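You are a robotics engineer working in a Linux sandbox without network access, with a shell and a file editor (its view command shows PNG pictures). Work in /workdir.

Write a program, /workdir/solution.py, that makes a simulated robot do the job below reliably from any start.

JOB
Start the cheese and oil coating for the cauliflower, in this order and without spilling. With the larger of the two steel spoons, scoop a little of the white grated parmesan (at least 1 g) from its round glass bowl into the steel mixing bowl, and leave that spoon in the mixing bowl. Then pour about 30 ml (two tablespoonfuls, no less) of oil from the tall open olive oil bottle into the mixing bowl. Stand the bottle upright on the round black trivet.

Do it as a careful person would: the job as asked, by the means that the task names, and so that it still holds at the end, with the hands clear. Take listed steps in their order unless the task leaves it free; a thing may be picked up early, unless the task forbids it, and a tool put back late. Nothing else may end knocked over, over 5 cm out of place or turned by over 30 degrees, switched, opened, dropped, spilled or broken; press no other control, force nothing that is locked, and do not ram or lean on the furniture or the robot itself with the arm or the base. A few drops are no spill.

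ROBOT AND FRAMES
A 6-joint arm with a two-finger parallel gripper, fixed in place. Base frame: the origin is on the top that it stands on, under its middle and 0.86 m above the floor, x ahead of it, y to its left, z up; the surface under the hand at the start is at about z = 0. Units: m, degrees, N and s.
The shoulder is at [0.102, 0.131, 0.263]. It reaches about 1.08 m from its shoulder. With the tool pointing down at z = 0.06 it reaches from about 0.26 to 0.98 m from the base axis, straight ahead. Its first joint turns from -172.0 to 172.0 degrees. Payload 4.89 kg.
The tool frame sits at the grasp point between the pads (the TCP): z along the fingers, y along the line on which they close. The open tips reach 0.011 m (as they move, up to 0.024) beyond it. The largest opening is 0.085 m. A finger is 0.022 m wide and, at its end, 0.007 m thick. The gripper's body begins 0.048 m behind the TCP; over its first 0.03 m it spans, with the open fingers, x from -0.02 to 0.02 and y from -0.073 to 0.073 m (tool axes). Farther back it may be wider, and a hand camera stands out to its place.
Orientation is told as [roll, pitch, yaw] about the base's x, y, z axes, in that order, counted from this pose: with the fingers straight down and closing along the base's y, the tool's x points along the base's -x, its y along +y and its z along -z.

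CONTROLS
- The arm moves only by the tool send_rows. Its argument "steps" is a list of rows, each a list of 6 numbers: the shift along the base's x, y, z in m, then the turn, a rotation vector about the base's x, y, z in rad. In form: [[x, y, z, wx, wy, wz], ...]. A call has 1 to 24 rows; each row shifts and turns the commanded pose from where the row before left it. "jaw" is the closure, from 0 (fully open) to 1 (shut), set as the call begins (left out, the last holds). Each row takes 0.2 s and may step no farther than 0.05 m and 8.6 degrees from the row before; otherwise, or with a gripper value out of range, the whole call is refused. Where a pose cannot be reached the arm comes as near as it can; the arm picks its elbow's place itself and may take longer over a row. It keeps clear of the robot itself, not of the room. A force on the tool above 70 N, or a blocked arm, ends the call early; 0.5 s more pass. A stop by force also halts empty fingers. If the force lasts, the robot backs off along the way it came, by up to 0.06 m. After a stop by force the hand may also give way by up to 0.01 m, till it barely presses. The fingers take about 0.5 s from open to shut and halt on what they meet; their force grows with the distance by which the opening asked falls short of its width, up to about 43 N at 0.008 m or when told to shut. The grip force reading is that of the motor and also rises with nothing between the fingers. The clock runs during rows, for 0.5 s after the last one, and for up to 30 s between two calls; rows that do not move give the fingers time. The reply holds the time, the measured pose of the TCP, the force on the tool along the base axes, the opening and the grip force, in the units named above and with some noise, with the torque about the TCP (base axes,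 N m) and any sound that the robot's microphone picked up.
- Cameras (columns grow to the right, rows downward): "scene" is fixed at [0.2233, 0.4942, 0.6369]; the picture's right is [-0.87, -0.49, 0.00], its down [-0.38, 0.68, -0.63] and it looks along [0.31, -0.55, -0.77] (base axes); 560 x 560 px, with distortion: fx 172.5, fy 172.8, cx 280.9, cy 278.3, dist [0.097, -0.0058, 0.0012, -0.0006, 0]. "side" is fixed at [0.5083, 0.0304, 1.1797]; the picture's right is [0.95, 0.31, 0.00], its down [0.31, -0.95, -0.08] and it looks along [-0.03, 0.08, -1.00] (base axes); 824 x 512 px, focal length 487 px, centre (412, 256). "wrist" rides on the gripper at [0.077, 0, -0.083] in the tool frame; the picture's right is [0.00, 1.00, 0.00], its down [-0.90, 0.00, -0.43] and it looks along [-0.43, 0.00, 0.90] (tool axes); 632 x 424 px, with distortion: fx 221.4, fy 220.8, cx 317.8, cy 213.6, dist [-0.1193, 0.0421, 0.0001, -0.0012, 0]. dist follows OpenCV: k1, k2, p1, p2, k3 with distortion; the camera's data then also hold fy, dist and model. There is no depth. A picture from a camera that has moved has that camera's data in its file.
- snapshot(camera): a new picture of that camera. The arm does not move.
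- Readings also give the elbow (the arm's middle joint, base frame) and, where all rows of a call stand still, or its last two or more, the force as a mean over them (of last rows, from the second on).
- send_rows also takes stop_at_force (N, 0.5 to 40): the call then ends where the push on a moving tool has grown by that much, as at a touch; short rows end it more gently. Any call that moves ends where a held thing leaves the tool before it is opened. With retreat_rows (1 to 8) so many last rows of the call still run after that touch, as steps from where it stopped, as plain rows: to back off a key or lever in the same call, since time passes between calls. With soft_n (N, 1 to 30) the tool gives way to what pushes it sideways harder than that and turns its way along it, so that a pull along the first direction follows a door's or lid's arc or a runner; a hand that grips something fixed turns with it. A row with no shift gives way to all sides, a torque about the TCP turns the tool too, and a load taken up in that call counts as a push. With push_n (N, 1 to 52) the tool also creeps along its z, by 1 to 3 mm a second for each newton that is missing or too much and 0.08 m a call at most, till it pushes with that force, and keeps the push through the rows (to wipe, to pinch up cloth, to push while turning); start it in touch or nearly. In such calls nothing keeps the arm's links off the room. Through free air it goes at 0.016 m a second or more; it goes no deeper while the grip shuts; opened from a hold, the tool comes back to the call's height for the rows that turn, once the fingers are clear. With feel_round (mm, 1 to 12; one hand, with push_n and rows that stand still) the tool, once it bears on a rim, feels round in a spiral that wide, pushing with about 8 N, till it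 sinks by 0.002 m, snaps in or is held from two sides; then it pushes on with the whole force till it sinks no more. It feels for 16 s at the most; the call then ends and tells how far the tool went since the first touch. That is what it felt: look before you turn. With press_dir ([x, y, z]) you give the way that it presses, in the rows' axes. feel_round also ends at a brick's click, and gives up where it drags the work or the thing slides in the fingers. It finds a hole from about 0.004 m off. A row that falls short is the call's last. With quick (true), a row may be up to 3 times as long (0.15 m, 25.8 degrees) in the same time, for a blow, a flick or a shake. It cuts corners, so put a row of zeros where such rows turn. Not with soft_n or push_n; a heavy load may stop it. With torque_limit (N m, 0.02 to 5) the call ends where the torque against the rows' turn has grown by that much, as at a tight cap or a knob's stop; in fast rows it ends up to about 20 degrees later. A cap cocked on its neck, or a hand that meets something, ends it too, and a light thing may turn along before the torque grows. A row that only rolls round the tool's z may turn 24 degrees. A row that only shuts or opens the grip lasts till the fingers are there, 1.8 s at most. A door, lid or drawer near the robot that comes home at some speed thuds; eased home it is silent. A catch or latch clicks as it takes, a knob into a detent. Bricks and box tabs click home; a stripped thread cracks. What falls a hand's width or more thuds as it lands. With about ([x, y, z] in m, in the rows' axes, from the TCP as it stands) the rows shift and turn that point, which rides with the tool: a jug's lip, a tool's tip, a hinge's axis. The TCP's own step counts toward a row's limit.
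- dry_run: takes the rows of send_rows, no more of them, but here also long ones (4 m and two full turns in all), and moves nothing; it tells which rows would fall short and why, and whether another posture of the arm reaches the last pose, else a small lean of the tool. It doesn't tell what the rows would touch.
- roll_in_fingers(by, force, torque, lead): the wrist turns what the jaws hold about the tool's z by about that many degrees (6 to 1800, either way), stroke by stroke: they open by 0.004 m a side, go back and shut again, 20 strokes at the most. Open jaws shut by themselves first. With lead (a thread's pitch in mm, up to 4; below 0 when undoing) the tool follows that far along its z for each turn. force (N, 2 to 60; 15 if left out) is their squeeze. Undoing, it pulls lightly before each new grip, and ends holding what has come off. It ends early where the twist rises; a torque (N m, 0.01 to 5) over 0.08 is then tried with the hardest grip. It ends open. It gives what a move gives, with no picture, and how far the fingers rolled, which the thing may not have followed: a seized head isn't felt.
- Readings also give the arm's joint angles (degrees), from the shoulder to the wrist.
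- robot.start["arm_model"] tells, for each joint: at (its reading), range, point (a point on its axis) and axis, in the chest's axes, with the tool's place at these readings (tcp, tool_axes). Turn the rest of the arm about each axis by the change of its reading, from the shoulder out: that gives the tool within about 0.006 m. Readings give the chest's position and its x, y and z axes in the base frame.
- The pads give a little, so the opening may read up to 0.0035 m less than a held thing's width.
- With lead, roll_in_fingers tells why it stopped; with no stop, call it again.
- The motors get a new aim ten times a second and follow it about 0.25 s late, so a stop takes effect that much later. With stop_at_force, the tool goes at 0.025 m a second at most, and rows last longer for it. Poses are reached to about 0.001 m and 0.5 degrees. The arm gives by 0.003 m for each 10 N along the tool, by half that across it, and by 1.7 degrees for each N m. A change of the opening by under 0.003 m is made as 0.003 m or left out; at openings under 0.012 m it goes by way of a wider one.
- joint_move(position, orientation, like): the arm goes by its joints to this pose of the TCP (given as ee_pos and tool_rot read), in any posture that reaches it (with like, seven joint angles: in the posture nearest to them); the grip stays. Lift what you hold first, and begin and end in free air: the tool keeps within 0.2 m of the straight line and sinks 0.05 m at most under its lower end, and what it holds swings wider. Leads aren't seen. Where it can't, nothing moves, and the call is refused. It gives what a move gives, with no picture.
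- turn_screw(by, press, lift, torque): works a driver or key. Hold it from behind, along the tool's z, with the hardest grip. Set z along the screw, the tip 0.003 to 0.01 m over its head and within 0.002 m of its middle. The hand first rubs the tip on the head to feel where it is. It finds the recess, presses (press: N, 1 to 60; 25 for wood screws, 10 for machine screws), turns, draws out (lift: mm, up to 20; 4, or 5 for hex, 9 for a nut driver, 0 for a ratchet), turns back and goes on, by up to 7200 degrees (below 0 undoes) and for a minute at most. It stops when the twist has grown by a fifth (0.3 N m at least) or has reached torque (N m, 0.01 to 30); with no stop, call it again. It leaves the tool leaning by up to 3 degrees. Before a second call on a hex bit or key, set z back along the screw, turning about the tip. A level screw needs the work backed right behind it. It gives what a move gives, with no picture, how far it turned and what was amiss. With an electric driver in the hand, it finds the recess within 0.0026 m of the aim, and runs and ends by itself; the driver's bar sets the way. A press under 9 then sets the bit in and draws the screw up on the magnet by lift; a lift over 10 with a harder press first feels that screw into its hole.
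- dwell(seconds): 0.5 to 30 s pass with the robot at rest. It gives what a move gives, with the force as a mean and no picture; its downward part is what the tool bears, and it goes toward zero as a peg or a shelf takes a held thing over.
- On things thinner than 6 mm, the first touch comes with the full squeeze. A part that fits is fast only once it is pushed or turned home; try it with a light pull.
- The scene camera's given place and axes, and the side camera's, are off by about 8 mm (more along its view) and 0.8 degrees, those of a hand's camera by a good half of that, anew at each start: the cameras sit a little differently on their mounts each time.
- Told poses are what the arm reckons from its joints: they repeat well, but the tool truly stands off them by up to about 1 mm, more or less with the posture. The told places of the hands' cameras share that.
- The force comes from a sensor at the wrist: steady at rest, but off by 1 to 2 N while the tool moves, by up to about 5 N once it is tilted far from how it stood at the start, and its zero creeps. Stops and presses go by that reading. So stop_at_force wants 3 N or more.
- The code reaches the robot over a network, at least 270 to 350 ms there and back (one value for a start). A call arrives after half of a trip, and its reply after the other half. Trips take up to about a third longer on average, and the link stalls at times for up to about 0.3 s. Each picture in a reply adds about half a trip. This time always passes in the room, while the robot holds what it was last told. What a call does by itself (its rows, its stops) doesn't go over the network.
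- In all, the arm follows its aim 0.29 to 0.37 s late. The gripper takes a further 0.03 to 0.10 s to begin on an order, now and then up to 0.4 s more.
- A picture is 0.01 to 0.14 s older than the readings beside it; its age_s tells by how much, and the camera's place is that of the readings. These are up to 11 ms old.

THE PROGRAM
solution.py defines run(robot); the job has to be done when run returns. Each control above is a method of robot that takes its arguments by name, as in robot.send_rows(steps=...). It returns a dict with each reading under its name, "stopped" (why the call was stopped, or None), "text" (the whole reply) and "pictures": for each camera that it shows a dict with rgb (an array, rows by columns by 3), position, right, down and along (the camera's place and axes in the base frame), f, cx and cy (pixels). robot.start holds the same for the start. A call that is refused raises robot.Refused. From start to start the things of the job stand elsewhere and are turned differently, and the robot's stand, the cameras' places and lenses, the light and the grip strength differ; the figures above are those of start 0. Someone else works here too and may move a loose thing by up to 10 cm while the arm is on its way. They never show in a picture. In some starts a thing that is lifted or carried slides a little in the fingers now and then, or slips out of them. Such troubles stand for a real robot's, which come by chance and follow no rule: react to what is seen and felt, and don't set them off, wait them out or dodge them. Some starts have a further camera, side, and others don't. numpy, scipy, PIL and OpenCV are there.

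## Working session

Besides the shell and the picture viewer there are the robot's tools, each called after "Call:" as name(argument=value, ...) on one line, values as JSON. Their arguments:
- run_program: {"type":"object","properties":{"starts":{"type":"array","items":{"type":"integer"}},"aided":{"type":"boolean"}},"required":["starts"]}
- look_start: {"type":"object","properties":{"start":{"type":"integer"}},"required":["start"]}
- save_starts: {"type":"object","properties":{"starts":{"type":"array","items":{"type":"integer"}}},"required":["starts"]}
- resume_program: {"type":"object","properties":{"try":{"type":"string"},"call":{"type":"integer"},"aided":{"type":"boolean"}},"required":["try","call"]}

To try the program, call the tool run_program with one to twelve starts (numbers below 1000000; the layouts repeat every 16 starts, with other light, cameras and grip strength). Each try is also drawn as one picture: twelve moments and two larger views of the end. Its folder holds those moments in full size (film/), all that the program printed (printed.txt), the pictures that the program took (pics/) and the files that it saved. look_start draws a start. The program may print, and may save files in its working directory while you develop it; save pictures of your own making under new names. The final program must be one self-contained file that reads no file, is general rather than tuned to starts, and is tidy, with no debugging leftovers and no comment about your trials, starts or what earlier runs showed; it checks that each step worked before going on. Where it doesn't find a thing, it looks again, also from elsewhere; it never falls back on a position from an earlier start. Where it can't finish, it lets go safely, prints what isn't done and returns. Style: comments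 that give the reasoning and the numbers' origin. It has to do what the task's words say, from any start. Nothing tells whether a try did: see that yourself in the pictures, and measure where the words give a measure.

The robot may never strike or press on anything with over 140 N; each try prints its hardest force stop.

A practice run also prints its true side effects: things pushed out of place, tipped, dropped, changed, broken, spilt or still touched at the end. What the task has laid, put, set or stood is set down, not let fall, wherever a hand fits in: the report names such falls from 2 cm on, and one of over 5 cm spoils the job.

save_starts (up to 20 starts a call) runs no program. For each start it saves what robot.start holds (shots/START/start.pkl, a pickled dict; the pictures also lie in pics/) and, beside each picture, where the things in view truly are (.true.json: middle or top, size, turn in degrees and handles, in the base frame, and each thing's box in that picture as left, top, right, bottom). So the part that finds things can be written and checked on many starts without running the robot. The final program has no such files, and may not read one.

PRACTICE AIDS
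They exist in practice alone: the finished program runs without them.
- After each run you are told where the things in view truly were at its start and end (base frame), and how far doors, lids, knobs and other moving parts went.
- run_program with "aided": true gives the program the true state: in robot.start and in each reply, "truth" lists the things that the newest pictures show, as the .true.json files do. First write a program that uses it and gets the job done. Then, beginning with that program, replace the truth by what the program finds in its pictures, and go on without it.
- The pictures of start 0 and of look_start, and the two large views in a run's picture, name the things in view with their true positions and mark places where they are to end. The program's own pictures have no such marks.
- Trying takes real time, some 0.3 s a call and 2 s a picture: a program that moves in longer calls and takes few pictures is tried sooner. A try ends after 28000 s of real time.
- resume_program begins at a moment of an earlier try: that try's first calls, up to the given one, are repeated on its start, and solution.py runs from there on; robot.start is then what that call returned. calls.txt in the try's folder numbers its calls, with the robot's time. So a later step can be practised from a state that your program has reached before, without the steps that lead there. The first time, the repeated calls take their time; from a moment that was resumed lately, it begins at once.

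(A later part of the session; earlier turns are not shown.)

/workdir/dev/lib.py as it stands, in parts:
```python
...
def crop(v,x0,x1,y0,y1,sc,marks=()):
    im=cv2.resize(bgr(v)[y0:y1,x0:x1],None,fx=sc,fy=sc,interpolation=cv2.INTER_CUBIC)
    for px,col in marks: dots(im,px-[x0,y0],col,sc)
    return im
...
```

View /tmp/e.png

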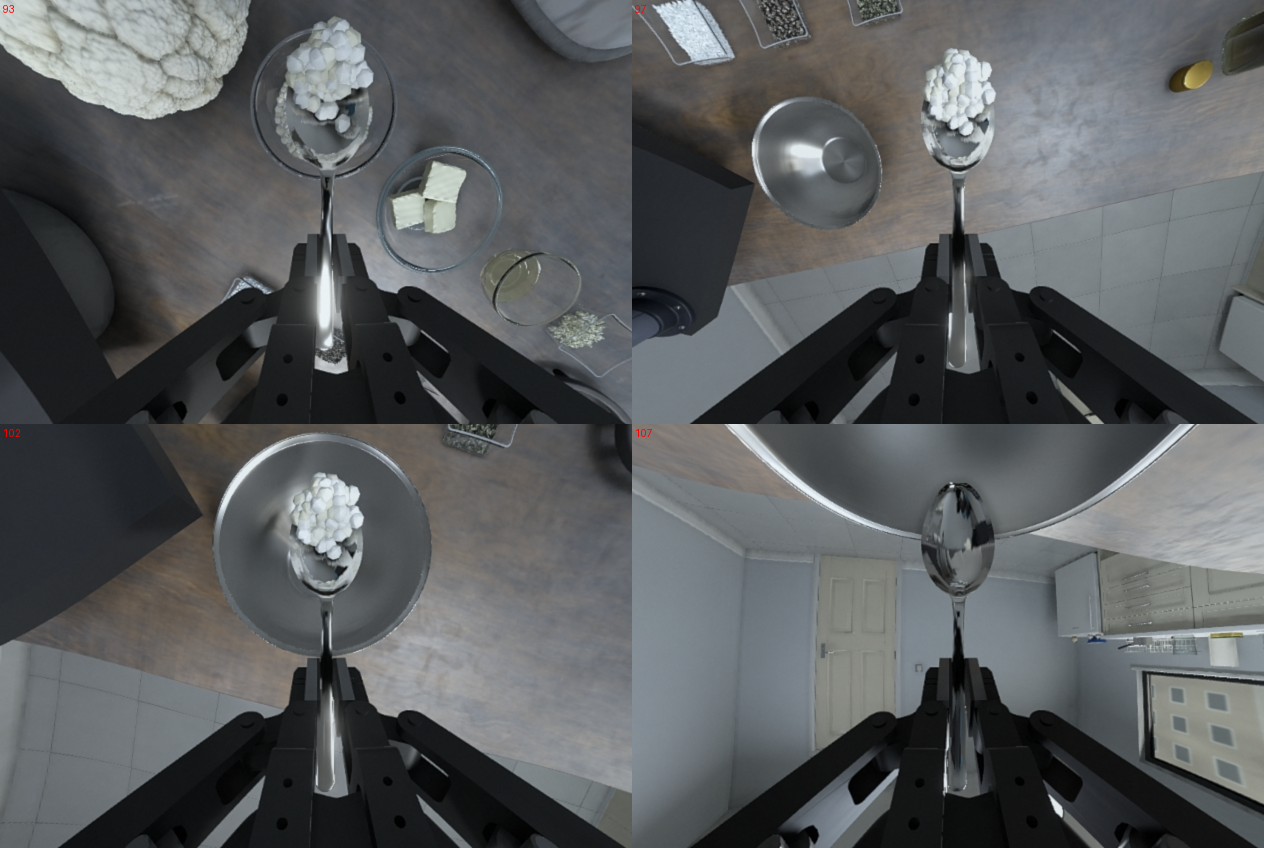

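Call:
run_program(starts=[459,460,461,462,463,464,465,466,467,468])

```text
start 459: the program ran to its end; ended at 514 s after 252 calls; force stops 0; side effects: none; picture: runs/044_start459/film.png
truly, at the start (base frame, m): spoon middle [0.639, -0.529, 0.009], turned -123.0 degrees; parmesan bowl middle [0.66, -0.038, 0.022], turned -45.0 degrees; small mixing bowl middle [0.51, -0.398, 0.039], turned 73.0 degrees; olive oil bottle middle [0.727, -0.789, 0.144], turned -28.0 degrees; trivet middle [0.884, -0.474, 0.009], turned -45.0 degrees; salt dish middle [0.552, -0.212, 0.012], turned -46.0 degrees; pepper dish middle [0.627, -0.29, 0.012], turned -45.0 degrees; seasoning dish middle [0.707, -0.38, 0.012], turned -46.0 degrees; butter pat middle [0.725, -0.133, 0.011]; butter bowl middle [0.741, -0.133, 0.021], turned -45.0 degrees; butter pat middle [0.755, -0.143, 0.016]; butter pat middle [0.753, -0.111, 0.022]; cauliflower middle [0.545, 0.057, 0.052], turned -45.0 degrees; glass oil cup middle [0.834, -0.228, 0.022], turned -45.0 degrees
truly, at the end (base frame, m): spoon middle [0.548, -0.419, 0.058], turned 153.0 degrees; parmesan bowl middle [0.66, -0.038, 0.022], turned -45.0 degrees; small mixing bowl middle [0.51, -0.398, 0.039], turned 73.0 degrees; olive oil bottle middle [0.884, -0.473, 0.162], turned -20.0 degrees; trivet middle [0.884, -0.474, 0.009], turned -45.0 degrees; seasoning dish middle [0.707, -0.38, 0.012], turned -46.0 degrees; garlic dish middle [0.928, -0.326, 0.012], turned -48.0 degrees; pepper dish middle [0.627, -0.29, 0.012], turned -45.0 degrees; glass oil cup middle [0.834, -0.228, 0.022], turned -45.0 degrees; teaspoon middle [0.958, -0.64, 0.007], turned -41.0 degrees; lid middle [0.856, -0.785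, 0.01], turned -45.0 degrees; butter pat middle [0.755, -0.143, 0.016]; butter bowl middle [0.741, -0.133, 0.021], turned -45.0 degrees; butter pat middle [0.725, -0.133, 0.011]; salt dish middle [0.552, -0.212, 0.012], turned -46.0 degrees; butter pat middle [0.753, -0.111, 0.022]
truly, parts that move: dial turns from 0 (shut) to 355 (open) degrees: 0 at the start, 0 to 0 on the way, 0 at the end
Done, with about 2.2 g of cheese and 36 ml of oil as the camera gauges them.

start 460: the program ran to its end; ended at 396 s after 188 calls; force stops 0; side effects: none; picture: runs/044_start460/film.png
truly, at the start (base frame, m): spoon middle [0.68, 0.001, 0.009], turned -23.0 degrees; parmesan bowl middle [0.188, 0.353, 0.022], turned 1.0 degrees; small mixing bowl middle [0.391, -0.103, 0.039], turned 122.0 degrees; olive oil bottle middle [0.852, 0.194, 0.144], turned -104.0 degrees; trivet middle [0.66, 0.19, 0.009], turned 0.0 degrees; seasoning dish middle [0.468, 0.132, 0.012], turned -1.0 degrees; garlic dish middle [0.587, 0.326, 0.012], turned -3.0 degrees; glass oil cup middle [0.451, 0.328, 0.022], turned 0.0 degrees; pepper dish middle [0.348, 0.138, 0.012], turned 0.0 degrees; butter pat middle [0.335, 0.332, 0.016]; butter bowl middle [0.319, 0.33, 0.021], turned 0.0 degrees; butter pat middle [0.307, 0.319, 0.011]; butter pat middle [0.311, 0.354, 0.022]; salt dish middle [0.24, 0.14, 0.012], turned -1.0 degrees; teaspoon middle [0.83, 0.125, 0.007], turned 4.0 degrees
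truly, at the end (base frame, m): spoon middle [0.402, -0.146, 0.058], turned 95.0 degrees; parmesan bowl middle [0.188, 0.353, 0.022], turned 1.0 degrees; small mixing bowl middle [0.391, -0.103, 0.039], turned 122.0 degrees; olive oil bottle middle [0.664, 0.196, 0.162], turned -83.0 degrees; trivet middle [0.66, 0.19, 0.009], turned 0.0 degrees; seasoning dish middle [0.468, 0.132, 0.012], turned -1.0 degrees; garlic dish middle [0.587, 0.326, 0.012], turned -3.0 degrees; glass oil cup middle [0.451, 0.328, 0.022], turned 0.0 degrees; pepper dish middle [0.348, 0.138, 0.012], turned 0.0 degrees; butter pat middle [0.335, 0.332, 0.016]; butter bowl middle [0.319, 0.33, 0.021], turned 0.0 degrees; butter pat middle [0.307, 0.319, 0.011]; butter pat middle [0.311, 0.354, 0.022]; teaspoon middle [0.83, 0.125, 0.007], turned 4.0 degrees; salt dish middle [0.24, 0.14, 0.012], turned -1.0 degrees; lid middle [0.86, -0.05, 0.01], turned 0.0 degrees
truly, parts that move: dial turns from 0 (shut) to 355 (open) degrees: 0 at the start, 0 to 0 on the way, 0 at the end
Trying again: the held thing has slipped
Done, with about 4.4 g of cheese and 35 ml of oil as the camera gauges them.

start 461: the program ran to its end; ended at 292 s after 156 calls; force stops 0; side effects: none; picture: runs/044_start461/film.png
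truly, at the start (base frame, m): spoon middle [0.357, -0.52, 0.009], turned -136.0 degrees; parmesan bowl middle [0.386, 0.109, 0.022], turned -42.0 degrees; small mixing bowl middle [0.208, -0.311, 0.039], turned 166.0 degrees; olive oil bottle middle [0.751, -0.423, 0.144], turned -43.0 degrees; trivet middle [0.521, -0.364, 0.009], turned 49.0 degrees; glass oil cup middle [0.551, -0.086, 0.022], turned -45.0 degrees; garlic dish middle [0.645, -0.184, 0.012], turned -47.0 degrees; butter pat middle [0.472, -0.002, 0.016]; butter bowl middle [0.459, 0.008, 0.021], turned -45.0 degrees; butter pat middle [0.47, 0.031, 0.022]; seasoning dish middle [0.424, -0.238, 0.012], turned -46.0 degrees; butter pat middle [0.442, 0.008, 0.011]; potted succulent middle [0.929, -0.083, 0.071], turned -45.0 degrees
truly, at the end (base frame, m): spoon middle [0.18, -0.344, 0.058], turned 49.0 degrees; parmesan bowl middle [0.386, 0.109, 0.022], turned -42.0 degrees; small mixing bowl middle [0.208, -0.311, 0.039], turned 166.0 degrees; olive oil bottle middle [0.515, -0.365, 0.162], turned -70.0 degrees; trivet middle [0.521, -0.364, 0.009], turned 49.0 degrees; seasoning dish middle [0.424, -0.238, 0.012], turned -46.0 degrees; pepper dish middle [0.344, -0.149, 0.012], turned -45.0 degrees; glass oil cup middle [0.551, -0.086, 0.022], turned -45.0 degrees; garlic dish middle [0.645, -0.184, 0.012], turned -47.0 degrees; butter pat middle [0.472, -0.002, 0.016]; butter bowl middle [0.459, 0.008, 0.021], turned -45.0 degrees; butter pat middle [0.442, 0.008, 0.011]; salt dish middle [0.269, -0.071, 0.012], turned -46.0 degrees; butter pat middle [0.47, 0.031, 0.022]; teaspoon middle [0.675, -0.498, 0.007], turned -41.0 degrees; lid middle [0.573, -0.643, 0.01], turned -45.0 degrees
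truly, parts that move: dial turns from 0 (shut) to 355 (open) degrees: 0 at the start, 0 to 0 on the way, 0 at the end
Done, with about 2.9 g of cheese and 34 ml of oil as the camera gauges them.

start 462: the program ran to its end; ended at 345 s after 173 calls; force stops 0; side effects: none; picture: runs/044_start462/film.png
truly, at the start (base frame, m): spoon middle [0.688, -0.581, 0.009], turned 139.0 degrees; parmesan bowl middle [0.695, -0.073, 0.022], turned -45.0 degrees; small mixing bowl middle [0.458, -0.516, 0.039], turned -142.0 degrees; olive oil bottle middle [0.719, -0.798, 0.144], turned 115.0 degrees; trivet middle [0.919, -0.509, 0.009], turned -45.0 degrees; cauliflower middle [0.581, 0.022, 0.052], turned -45.0 degrees; dial middle [0.742, 0.248, 0.048], turned to 0.0 degrees (shut 0.0, open 355.0); steel pot middle [0.283, 0.262, 0.139], turned -45.0 degrees
truly, at the end (base frame, m): spoon middle [0.487, -0.485, 0.058], turned -130.0 degrees; parmesan bowl middle [0.695, -0.073, 0.022], turned -45.0 degrees; small mixing bowl middle [0.458, -0.516, 0.039], turned -142.0 degrees; olive oil bottle middle [0.921, -0.514, 0.162], turned 147.0 degrees; trivet middle [0.919, -0.509, 0.009], turned -45.0 degrees; seasoning dish middle [0.743, -0.415, 0.012], turned -46.0 degrees; garlic dish middle [0.964, -0.361, 0.012], turned -47.0 degrees; glass oil cup middle [0.869, -0.263, 0.022], turned -45.0 degrees; pepper dish middle [0.662, -0.325, 0.012], turned -45.0 degrees; butter pat middle [0.79, -0.178, 0.016]; butter bowl middle [0.777, -0.168, 0.021], turned -45.0 degrees; butter pat middle [0.761, -0.168, 0.011]; teaspoon middle [0.994, -0.675, 0.007], turned -41.0 degrees; salt dish middle [0.587, -0.247, 0.012], turned -46.0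 degrees; butter pat middle [0.788, -0.146, 0.022]; lid middle [0.891, -0.82, 0.01], turned -45.0 degrees
truly, parts that move: dial turns from 0 (shut) to 355 (open) degrees: 0 at the start, 0 to 0 on the way, 0 at the end
Done, with about 4.4 g of cheese and 36 ml of oil as the camera gauges them.

start 463: the program ran to its end; ended at 401 s after 211 calls; force stops 0; side effects: none; picture: runs/044_start463/film.png
truly, at the start (base frame, m): spoon middle [0.603, 0.026, 0.009], turned 27.0 degrees; parmesan bowl middle [0.193, 0.34, 0.022], turned 0.0 degrees; small mixing bowl middle [0.386, -0.054, 0.039], turned -1.0 degrees; olive oil bottle middle [0.863, 0.039, 0.144], turned 17.0 degrees; trivet middle [0.66, 0.19, 0.009], turned 0.0 degrees; seasoning dish middle [0.468, 0.132, 0.012], turned -1.0 degrees; pepper dish middle [0.348, 0.138, 0.012], turned 0.0 degrees
truly, at the end (base frame, m): spoon middle [0.404, -0.092, 0.058], turned 113.0 degrees; parmesan bowl middle [0.193, 0.34, 0.022], turned 0.0 degrees; small mixing bowl middle [0.386, -0.054, 0.039], turned -1.0 degrees; olive oil bottle middle [0.66, 0.193, 0.162], turned 17.0 degrees; trivet middle [0.66, 0.19, 0.009], turned 0.0 degrees; seasoning dish middle [0.468, 0.132, 0.012], turned -1.0 degrees; garlic dish middle [0.587, 0.326, 0.012], turned -3.0 degrees; pepper dish middle [0.348, 0.138, 0.012], turned 0.0 degrees; glass oil cup middle [0.451, 0.328, 0.022], turned 0.0 degrees; butter pat middle [0.335, 0.332, 0.016]; butter bowl middle [0.319, 0.33, 0.021], turned 0.0 degrees; teaspoon middle [0.83, 0.125, 0.007], turned 4.0 degrees; butter pat middle [0.307, 0.319, 0.011]; salt dish middle [0.24, 0.14, 0.012], turned -1.0 degrees; butter pat middle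 [0.311, 0.354, 0.022]; lid middle [0.86, -0.05, 0.01], turned 0.0 degrees
Trying again: the held thing has slipped
Trying again: the fingers shut to 0 mm, which is not the spoon
Done, with about 2.1 g of cheese and 40 ml of oil as the camera gauges them.

start 464: the program ran to its end; ended at 301 s after 156 calls; force stops 0; side effects: none; picture: runs/044_start464/film.png
truly, at the start (base frame, m): spoon middle [0.63, -0.067, 0.009], turned -167.0 degrees; parmesan bowl middle [0.193, 0.34, 0.022], turned 0.0 degrees; small mixing bowl middle [0.411, -0.087, 0.039], turned -88.0 degrees; olive oil bottle middle [0.868, -0.128, 0.144], turned -15.0 degrees; trivet middle [0.65, 0.171, 0.009], turned -89.0 degrees; glass oil cup middle [0.451, 0.328, 0.022], turned 0.0 degrees; garlic dish middle [0.587, 0.326, 0.012], turned -3.0 degrees; butter pat middle [0.335, 0.332, 0.016]; butter bowl middle [0.319, 0.33, 0.021], turned 0.0 degrees; butter pat middle [0.311, 0.354, 0.022]; butter pat middle [0.307, 0.319, 0.011]; seasoning dish middle [0.468, 0.132, 0.012], turned -1.0 degrees; pepper dish middle [0.348, 0.138, 0.012], turned 0.0 degrees; salt dish middle [0.24, 0.14, 0.012], turned -1.0 degrees; potted succulent middle [0.716, 0.598, 0.071], turned 0.0 degrees
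truly, at the end (base frame, m): spoon middle [0.422, -0.138, 0.061], turned 101.0 degrees; parmesan bowl middle [0.193, 0.34, 0.022], turned 0.0 degrees; small mixing bowl middle [0.411, -0.087, 0.039], turned -88.0 degrees; olive oil bottle middle [0.65, 0.17, 0.162], turned 6.0 degrees; trivet middle [0.65, 0.171, 0.009], turned -89.0 degrees; seasoning dish middle [0.468, 0.132, 0.012], turned -1.0 degrees; garlic dish middle [0.587, 0.326, 0.012], turned -3.0 degrees; glass oil cup middle [0.451, 0.328, 0.022], turned 0.0 degrees; pepper dish middle [0.348, 0.138, 0.012], turned 0.0 degrees; butter pat middle [0.335, 0.332, 0.016]; butter bowl middle [0.319, 0.33, 0.021], turned 0.0 degrees; butter pat middle [0.307, 0.319, 0.011]; butter pat middle [0.311, 0.354, 0.022]; salt dish middle [0.24, 0.14, 0.012], turned -1.0 degrees; teaspoon middle [0.83, 0.125, 0.007], turned 4.0 degrees; lid middle [0.86, -0.05, 0.01], turned 0.0 degrees
Done, with about 2.0 g of cheese and 34 ml of oil as the camera gauges them.

start 465: the program ran to its end; ended at 333 s after 177 calls; force stops 0; side effects: none; picture: runs/044_start465/film.png
truly, at the start (base frame, m): spoon middle [0.376, -0.484, 0.009], turned -54.0 degrees; parmesan bowl middle [0.377, 0.103, 0.022], turned -45.0 degrees; small mixing bowl middle [0.21, -0.305, 0.039], turned -33.0 degrees; olive oil bottle middle [0.659, -0.671, 0.144], turned -125.0 degrees; trivet middle [0.533, -0.329, 0.009], turned -46.0 degrees; seasoning dish middle [0.424, -0.238, 0.012], turned -46.0 degrees; glass oil cup middle [0.551, -0.086, 0.022], turned -45.0 degrees; garlic dish middle [0.645, -0.184, 0.012], turned -47.0 degrees; pepper dish middle [0.344, -0.149, 0.012], turned -45.0 degrees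; butter pat middle [0.472, -0.002, 0.016]
truly, at the end (base frame, m): spoon middle [0.167, -0.293, 0.058], turned -27.0 degrees; parmesan bowl middle [0.377, 0.103, 0.022], turned -45.0 degrees; small mixing bowl middle [0.21, -0.305, 0.039], turned -33.0 degrees; olive oil bottle middle [0.538, -0.33, 0.162], turned -165.0 degrees; trivet middle [0.533, -0.329, 0.009], turned -46.0 degrees; glass oil cup middle [0.551, -0.086, 0.022], turned -45.0 degrees; seasoning dish middle [0.424, -0.238, 0.012], turned -46.0 degrees; pepper dish middle [0.344, -0.149, 0.012], turned -45.0 degrees; butter pat middle [0.472, -0.002, 0.016]; butter bowl middle [0.459, 0.008, 0.021], turned -45.0 degrees; garlic dish middle [0.645, -0.184, 0.012], turned -47.0 degrees; butter pat middle [0.442, 0.008, 0.011]; butter pat middle [0.47, 0.031, 0.022]; salt dish middle [0.269, -0.071, 0.012], turned -46.0 degrees; oven glove middle [0.573, 0.235, 0.014], turned -43.0 degrees; cauliflower middle [0.262, 0.198, 0.052], turned -45.0 degrees
truly, parts that move: dial turns from 0 (shut) to 355 (open) degrees: 0 at the start, 0 to 0 on the way, 0 at the end
Done, with about 3.1 g of cheese and 38 ml of oil as the camera gauges them.

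start 466: the program ran to its end; ended at 444 s after 225 calls; force stops 0; side effects: none; picture: runs/044_start466/film.png
truly, at the start (base frame, m): spoon middle [0.544, -0.626, 0.009], turned -9.0 degrees; parmesan bowl middle [0.624, -0.003, 0.022], turned -45.0 degrees; small mixing bowl middle [0.457, -0.372, 0.039], turned 106.0 degrees; olive oil bottle middle [0.781, -0.69, 0.144], turned 121.0 degrees; trivet middle [0.779, -0.429, 0.009], turned 46.0 degrees; cauliflower middle [0.51, 0.092, 0.052], turned -45.0 degrees; butter pat middle [0.718, -0.075, 0.022]; butter bowl middle [0.706, -0.098, 0.021], turned -45.0 degrees; butter pat middle [0.69, -0.097, 0.011]; salt dish middle [0.517, -0.177, 0.012], turned -46.0 degrees; butter pat middle [0.72, -0.108, 0.016]
truly, at the end (base frame, m): spoon middle [0.495, -0.35, 0.058], turned -157.0 degrees; parmesan bowl middle [0.624, -0.003, 0.022], turned -45.0 degrees; small mixing bowl middle [0.457, -0.372, 0.039], turned 106.0 degrees; olive oil bottle middle [0.779, -0.431, 0.162], turned 168.0 degrees; trivet middle [0.779, -0.429, 0.009], turned 46.0 degrees; seasoning dish middle [0.672, -0.344, 0.012], turned -46.0 degrees; pepper dish middle [0.591, -0.255, 0.012], turned -45.0 degrees; salt dish middle [0.517, -0.177, 0.012], turned -46.0 degrees; glass oil cup middle [0.799, -0.192, 0.022], turned -45.0 degrees; garlic dish middle [0.893, -0.29, 0.012], turned -47.0 degrees; butter pat middle [0.72, -0.108, 0.016]; butter pat middle [0.69, -0.097, 0.011]; butter bowl middle [0.706, -0.098, 0.021], turned -45.0 degrees; butter pat middle [0.718, -0.075, 0.022]; lid middle [0.821, -0.749, 0.01], turned -45.0 degrees; teaspoon middle [0.923, -0.604, 0.007], turned -41.0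 degrees
truly, parts that move: dial turns from 0 (shut) to 355 (open) degrees: 0 at the start, 0 to 0 on the way, 0 at the end
Trying again: the bottle has slid in the fingers
Done, with about 2.4 g of cheese and 35 ml of oil as the camera gauges them.

start 467: the program ran to its end; ended at 520 s after 268 calls; force stops 0; side effects: none; picture: runs/044_start467/film.png
truly, at the start (base frame, m): spoon middle [0.908, -0.067, 0.009], turned -124.0 degrees; parmesan bowl middle [0.493, 0.39, 0.022], turned 0.0 degrees; small mixing bowl middle [0.658, -0.027, 0.039], turned -74.0 degrees; olive oil bottle middle [1.06, 0.032, 0.144], turned 116.0 degrees; trivet middle [0.916, 0.211, 0.009], turned -99.0 degrees
truly, at the end (base frame, m): spoon middle [0.907, -0.067, 0.009], turned -124.0 degrees; parmesan bowl middle [0.493, 0.39, 0.022], turned 0.0 degrees; small mixing bowl middle [0.658, -0.027, 0.039], turned -74.0 degrees; olive oil bottle middle [1.061, 0.033, 0.144], turned 113.0 degrees; trivet middle [0.916, 0.211, 0.009], turned -99.0 degrees; seasoning dish middle [0.768, 0.182, 0.012], turned -1.0 degrees; teaspoon middle [1.13, 0.175, 0.007], turned 4.0 degrees; pepper dish middle [0.648, 0.188, 0.012], turned 0.0 degrees; garlic dish middle [0.887, 0.376, 0.012], turned -3.0 degrees
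truly, parts that move: dial turns from 0 (shut) to 355 (open) degrees: 0 at the start, 0 to 0 on the way, 0 at the end
Trying again: the spoon sits badly in the fingers
Trying again: the fingers shut to 0 mm, which is not the spoon
Trying again: the held thing has slipped
Trying again: the fingers shut to 3 mm, which is not the spoon
Trying again: the held thing has slipped
Trying again: the fingers shut to 3 mm, which is not the spoon
Stopped: the spoon does not get over the mixing bowl. Not done: cheese into the bowl, spoon left in the bowl, oil into the bowl, bottle on the trivet.

start 468: the program ran to its end; ended at 307 s after 162 calls; force stops 0; side effects: none; picture: runs/044_start468/film.png
truly, at the start (base frame, m): spoon middle [0.585, -0.069, 0.009], turned 131.0 degrees; parmesan bowl middle [0.193, 0.34, 0.022], turned 0.0 degrees; small mixing bowl middle [0.368, -0.121, 0.039], turned 150.0 degrees; olive oil bottle middle [0.847, 0.051, 0.144], turned -124.0 degrees; trivet middle [0.66, 0.19, 0.009], turned 0.0 degrees; seasoning dish middle [0.468, 0.132, 0.012], turned -1.0 degrees; garlic dish middle [0.587, 0.326, 0.012], turned -3.0 degrees; glass oil cup middle [0.451, 0.328, 0.022], turned 0.0 degrees; pepper dish middle [0.348, 0.138, 0.012], turned 0.0 degrees
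truly, at the end (base frame, m): spoon middle [0.348, -0.159, 0.058], turned 57.0 degrees; parmesan bowl middle [0.193, 0.34, 0.022], turned 0.0 degrees; small mixing bowl middle [0.368, -0.121, 0.039], turned 151.0 degrees; olive oil bottle middle [0.66, 0.194, 0.162], turned -73.0 degrees; trivet middle [0.66, 0.19, 0.009], turned 0.0 degrees; seasoning dish middle [0.468, 0.132, 0.012], turned -1.0 degrees; garlic dish middle [0.587, 0.326, 0.012], turned -3.0 degrees; pepper dish middle [0.348, 0.138, 0.012], turned 0.0 degrees; glass oil cup middle [0.451, 0.328, 0.022], turned 0.0 degrees; butter pat middle [0.335, 0.332, 0.016]; butter bowl middle [0.319, 0.33, 0.021], turned 0.0 degrees; teaspoon middle [0.83, 0.125, 0.007], turned 4.0 degrees; salt dish middle [0.24, 0.14, 0.012], turned -1.0 degrees; butter pat middle [0.311, 0.354, 0.022]; lid middle [0.86, -0.05, 0.01], turned 0.0 degrees; whisk middle [0.965, 0.23, 0.023], turned 92.0 degrees
truly, parts that move: dial turns from 0 (shut) to 355 (open) degrees: 0 at the start, 0 to 0 on the way, 0 at the end
Done, with about 2.5 g of cheese and 35 ml of oil as the camera gauges them.
```

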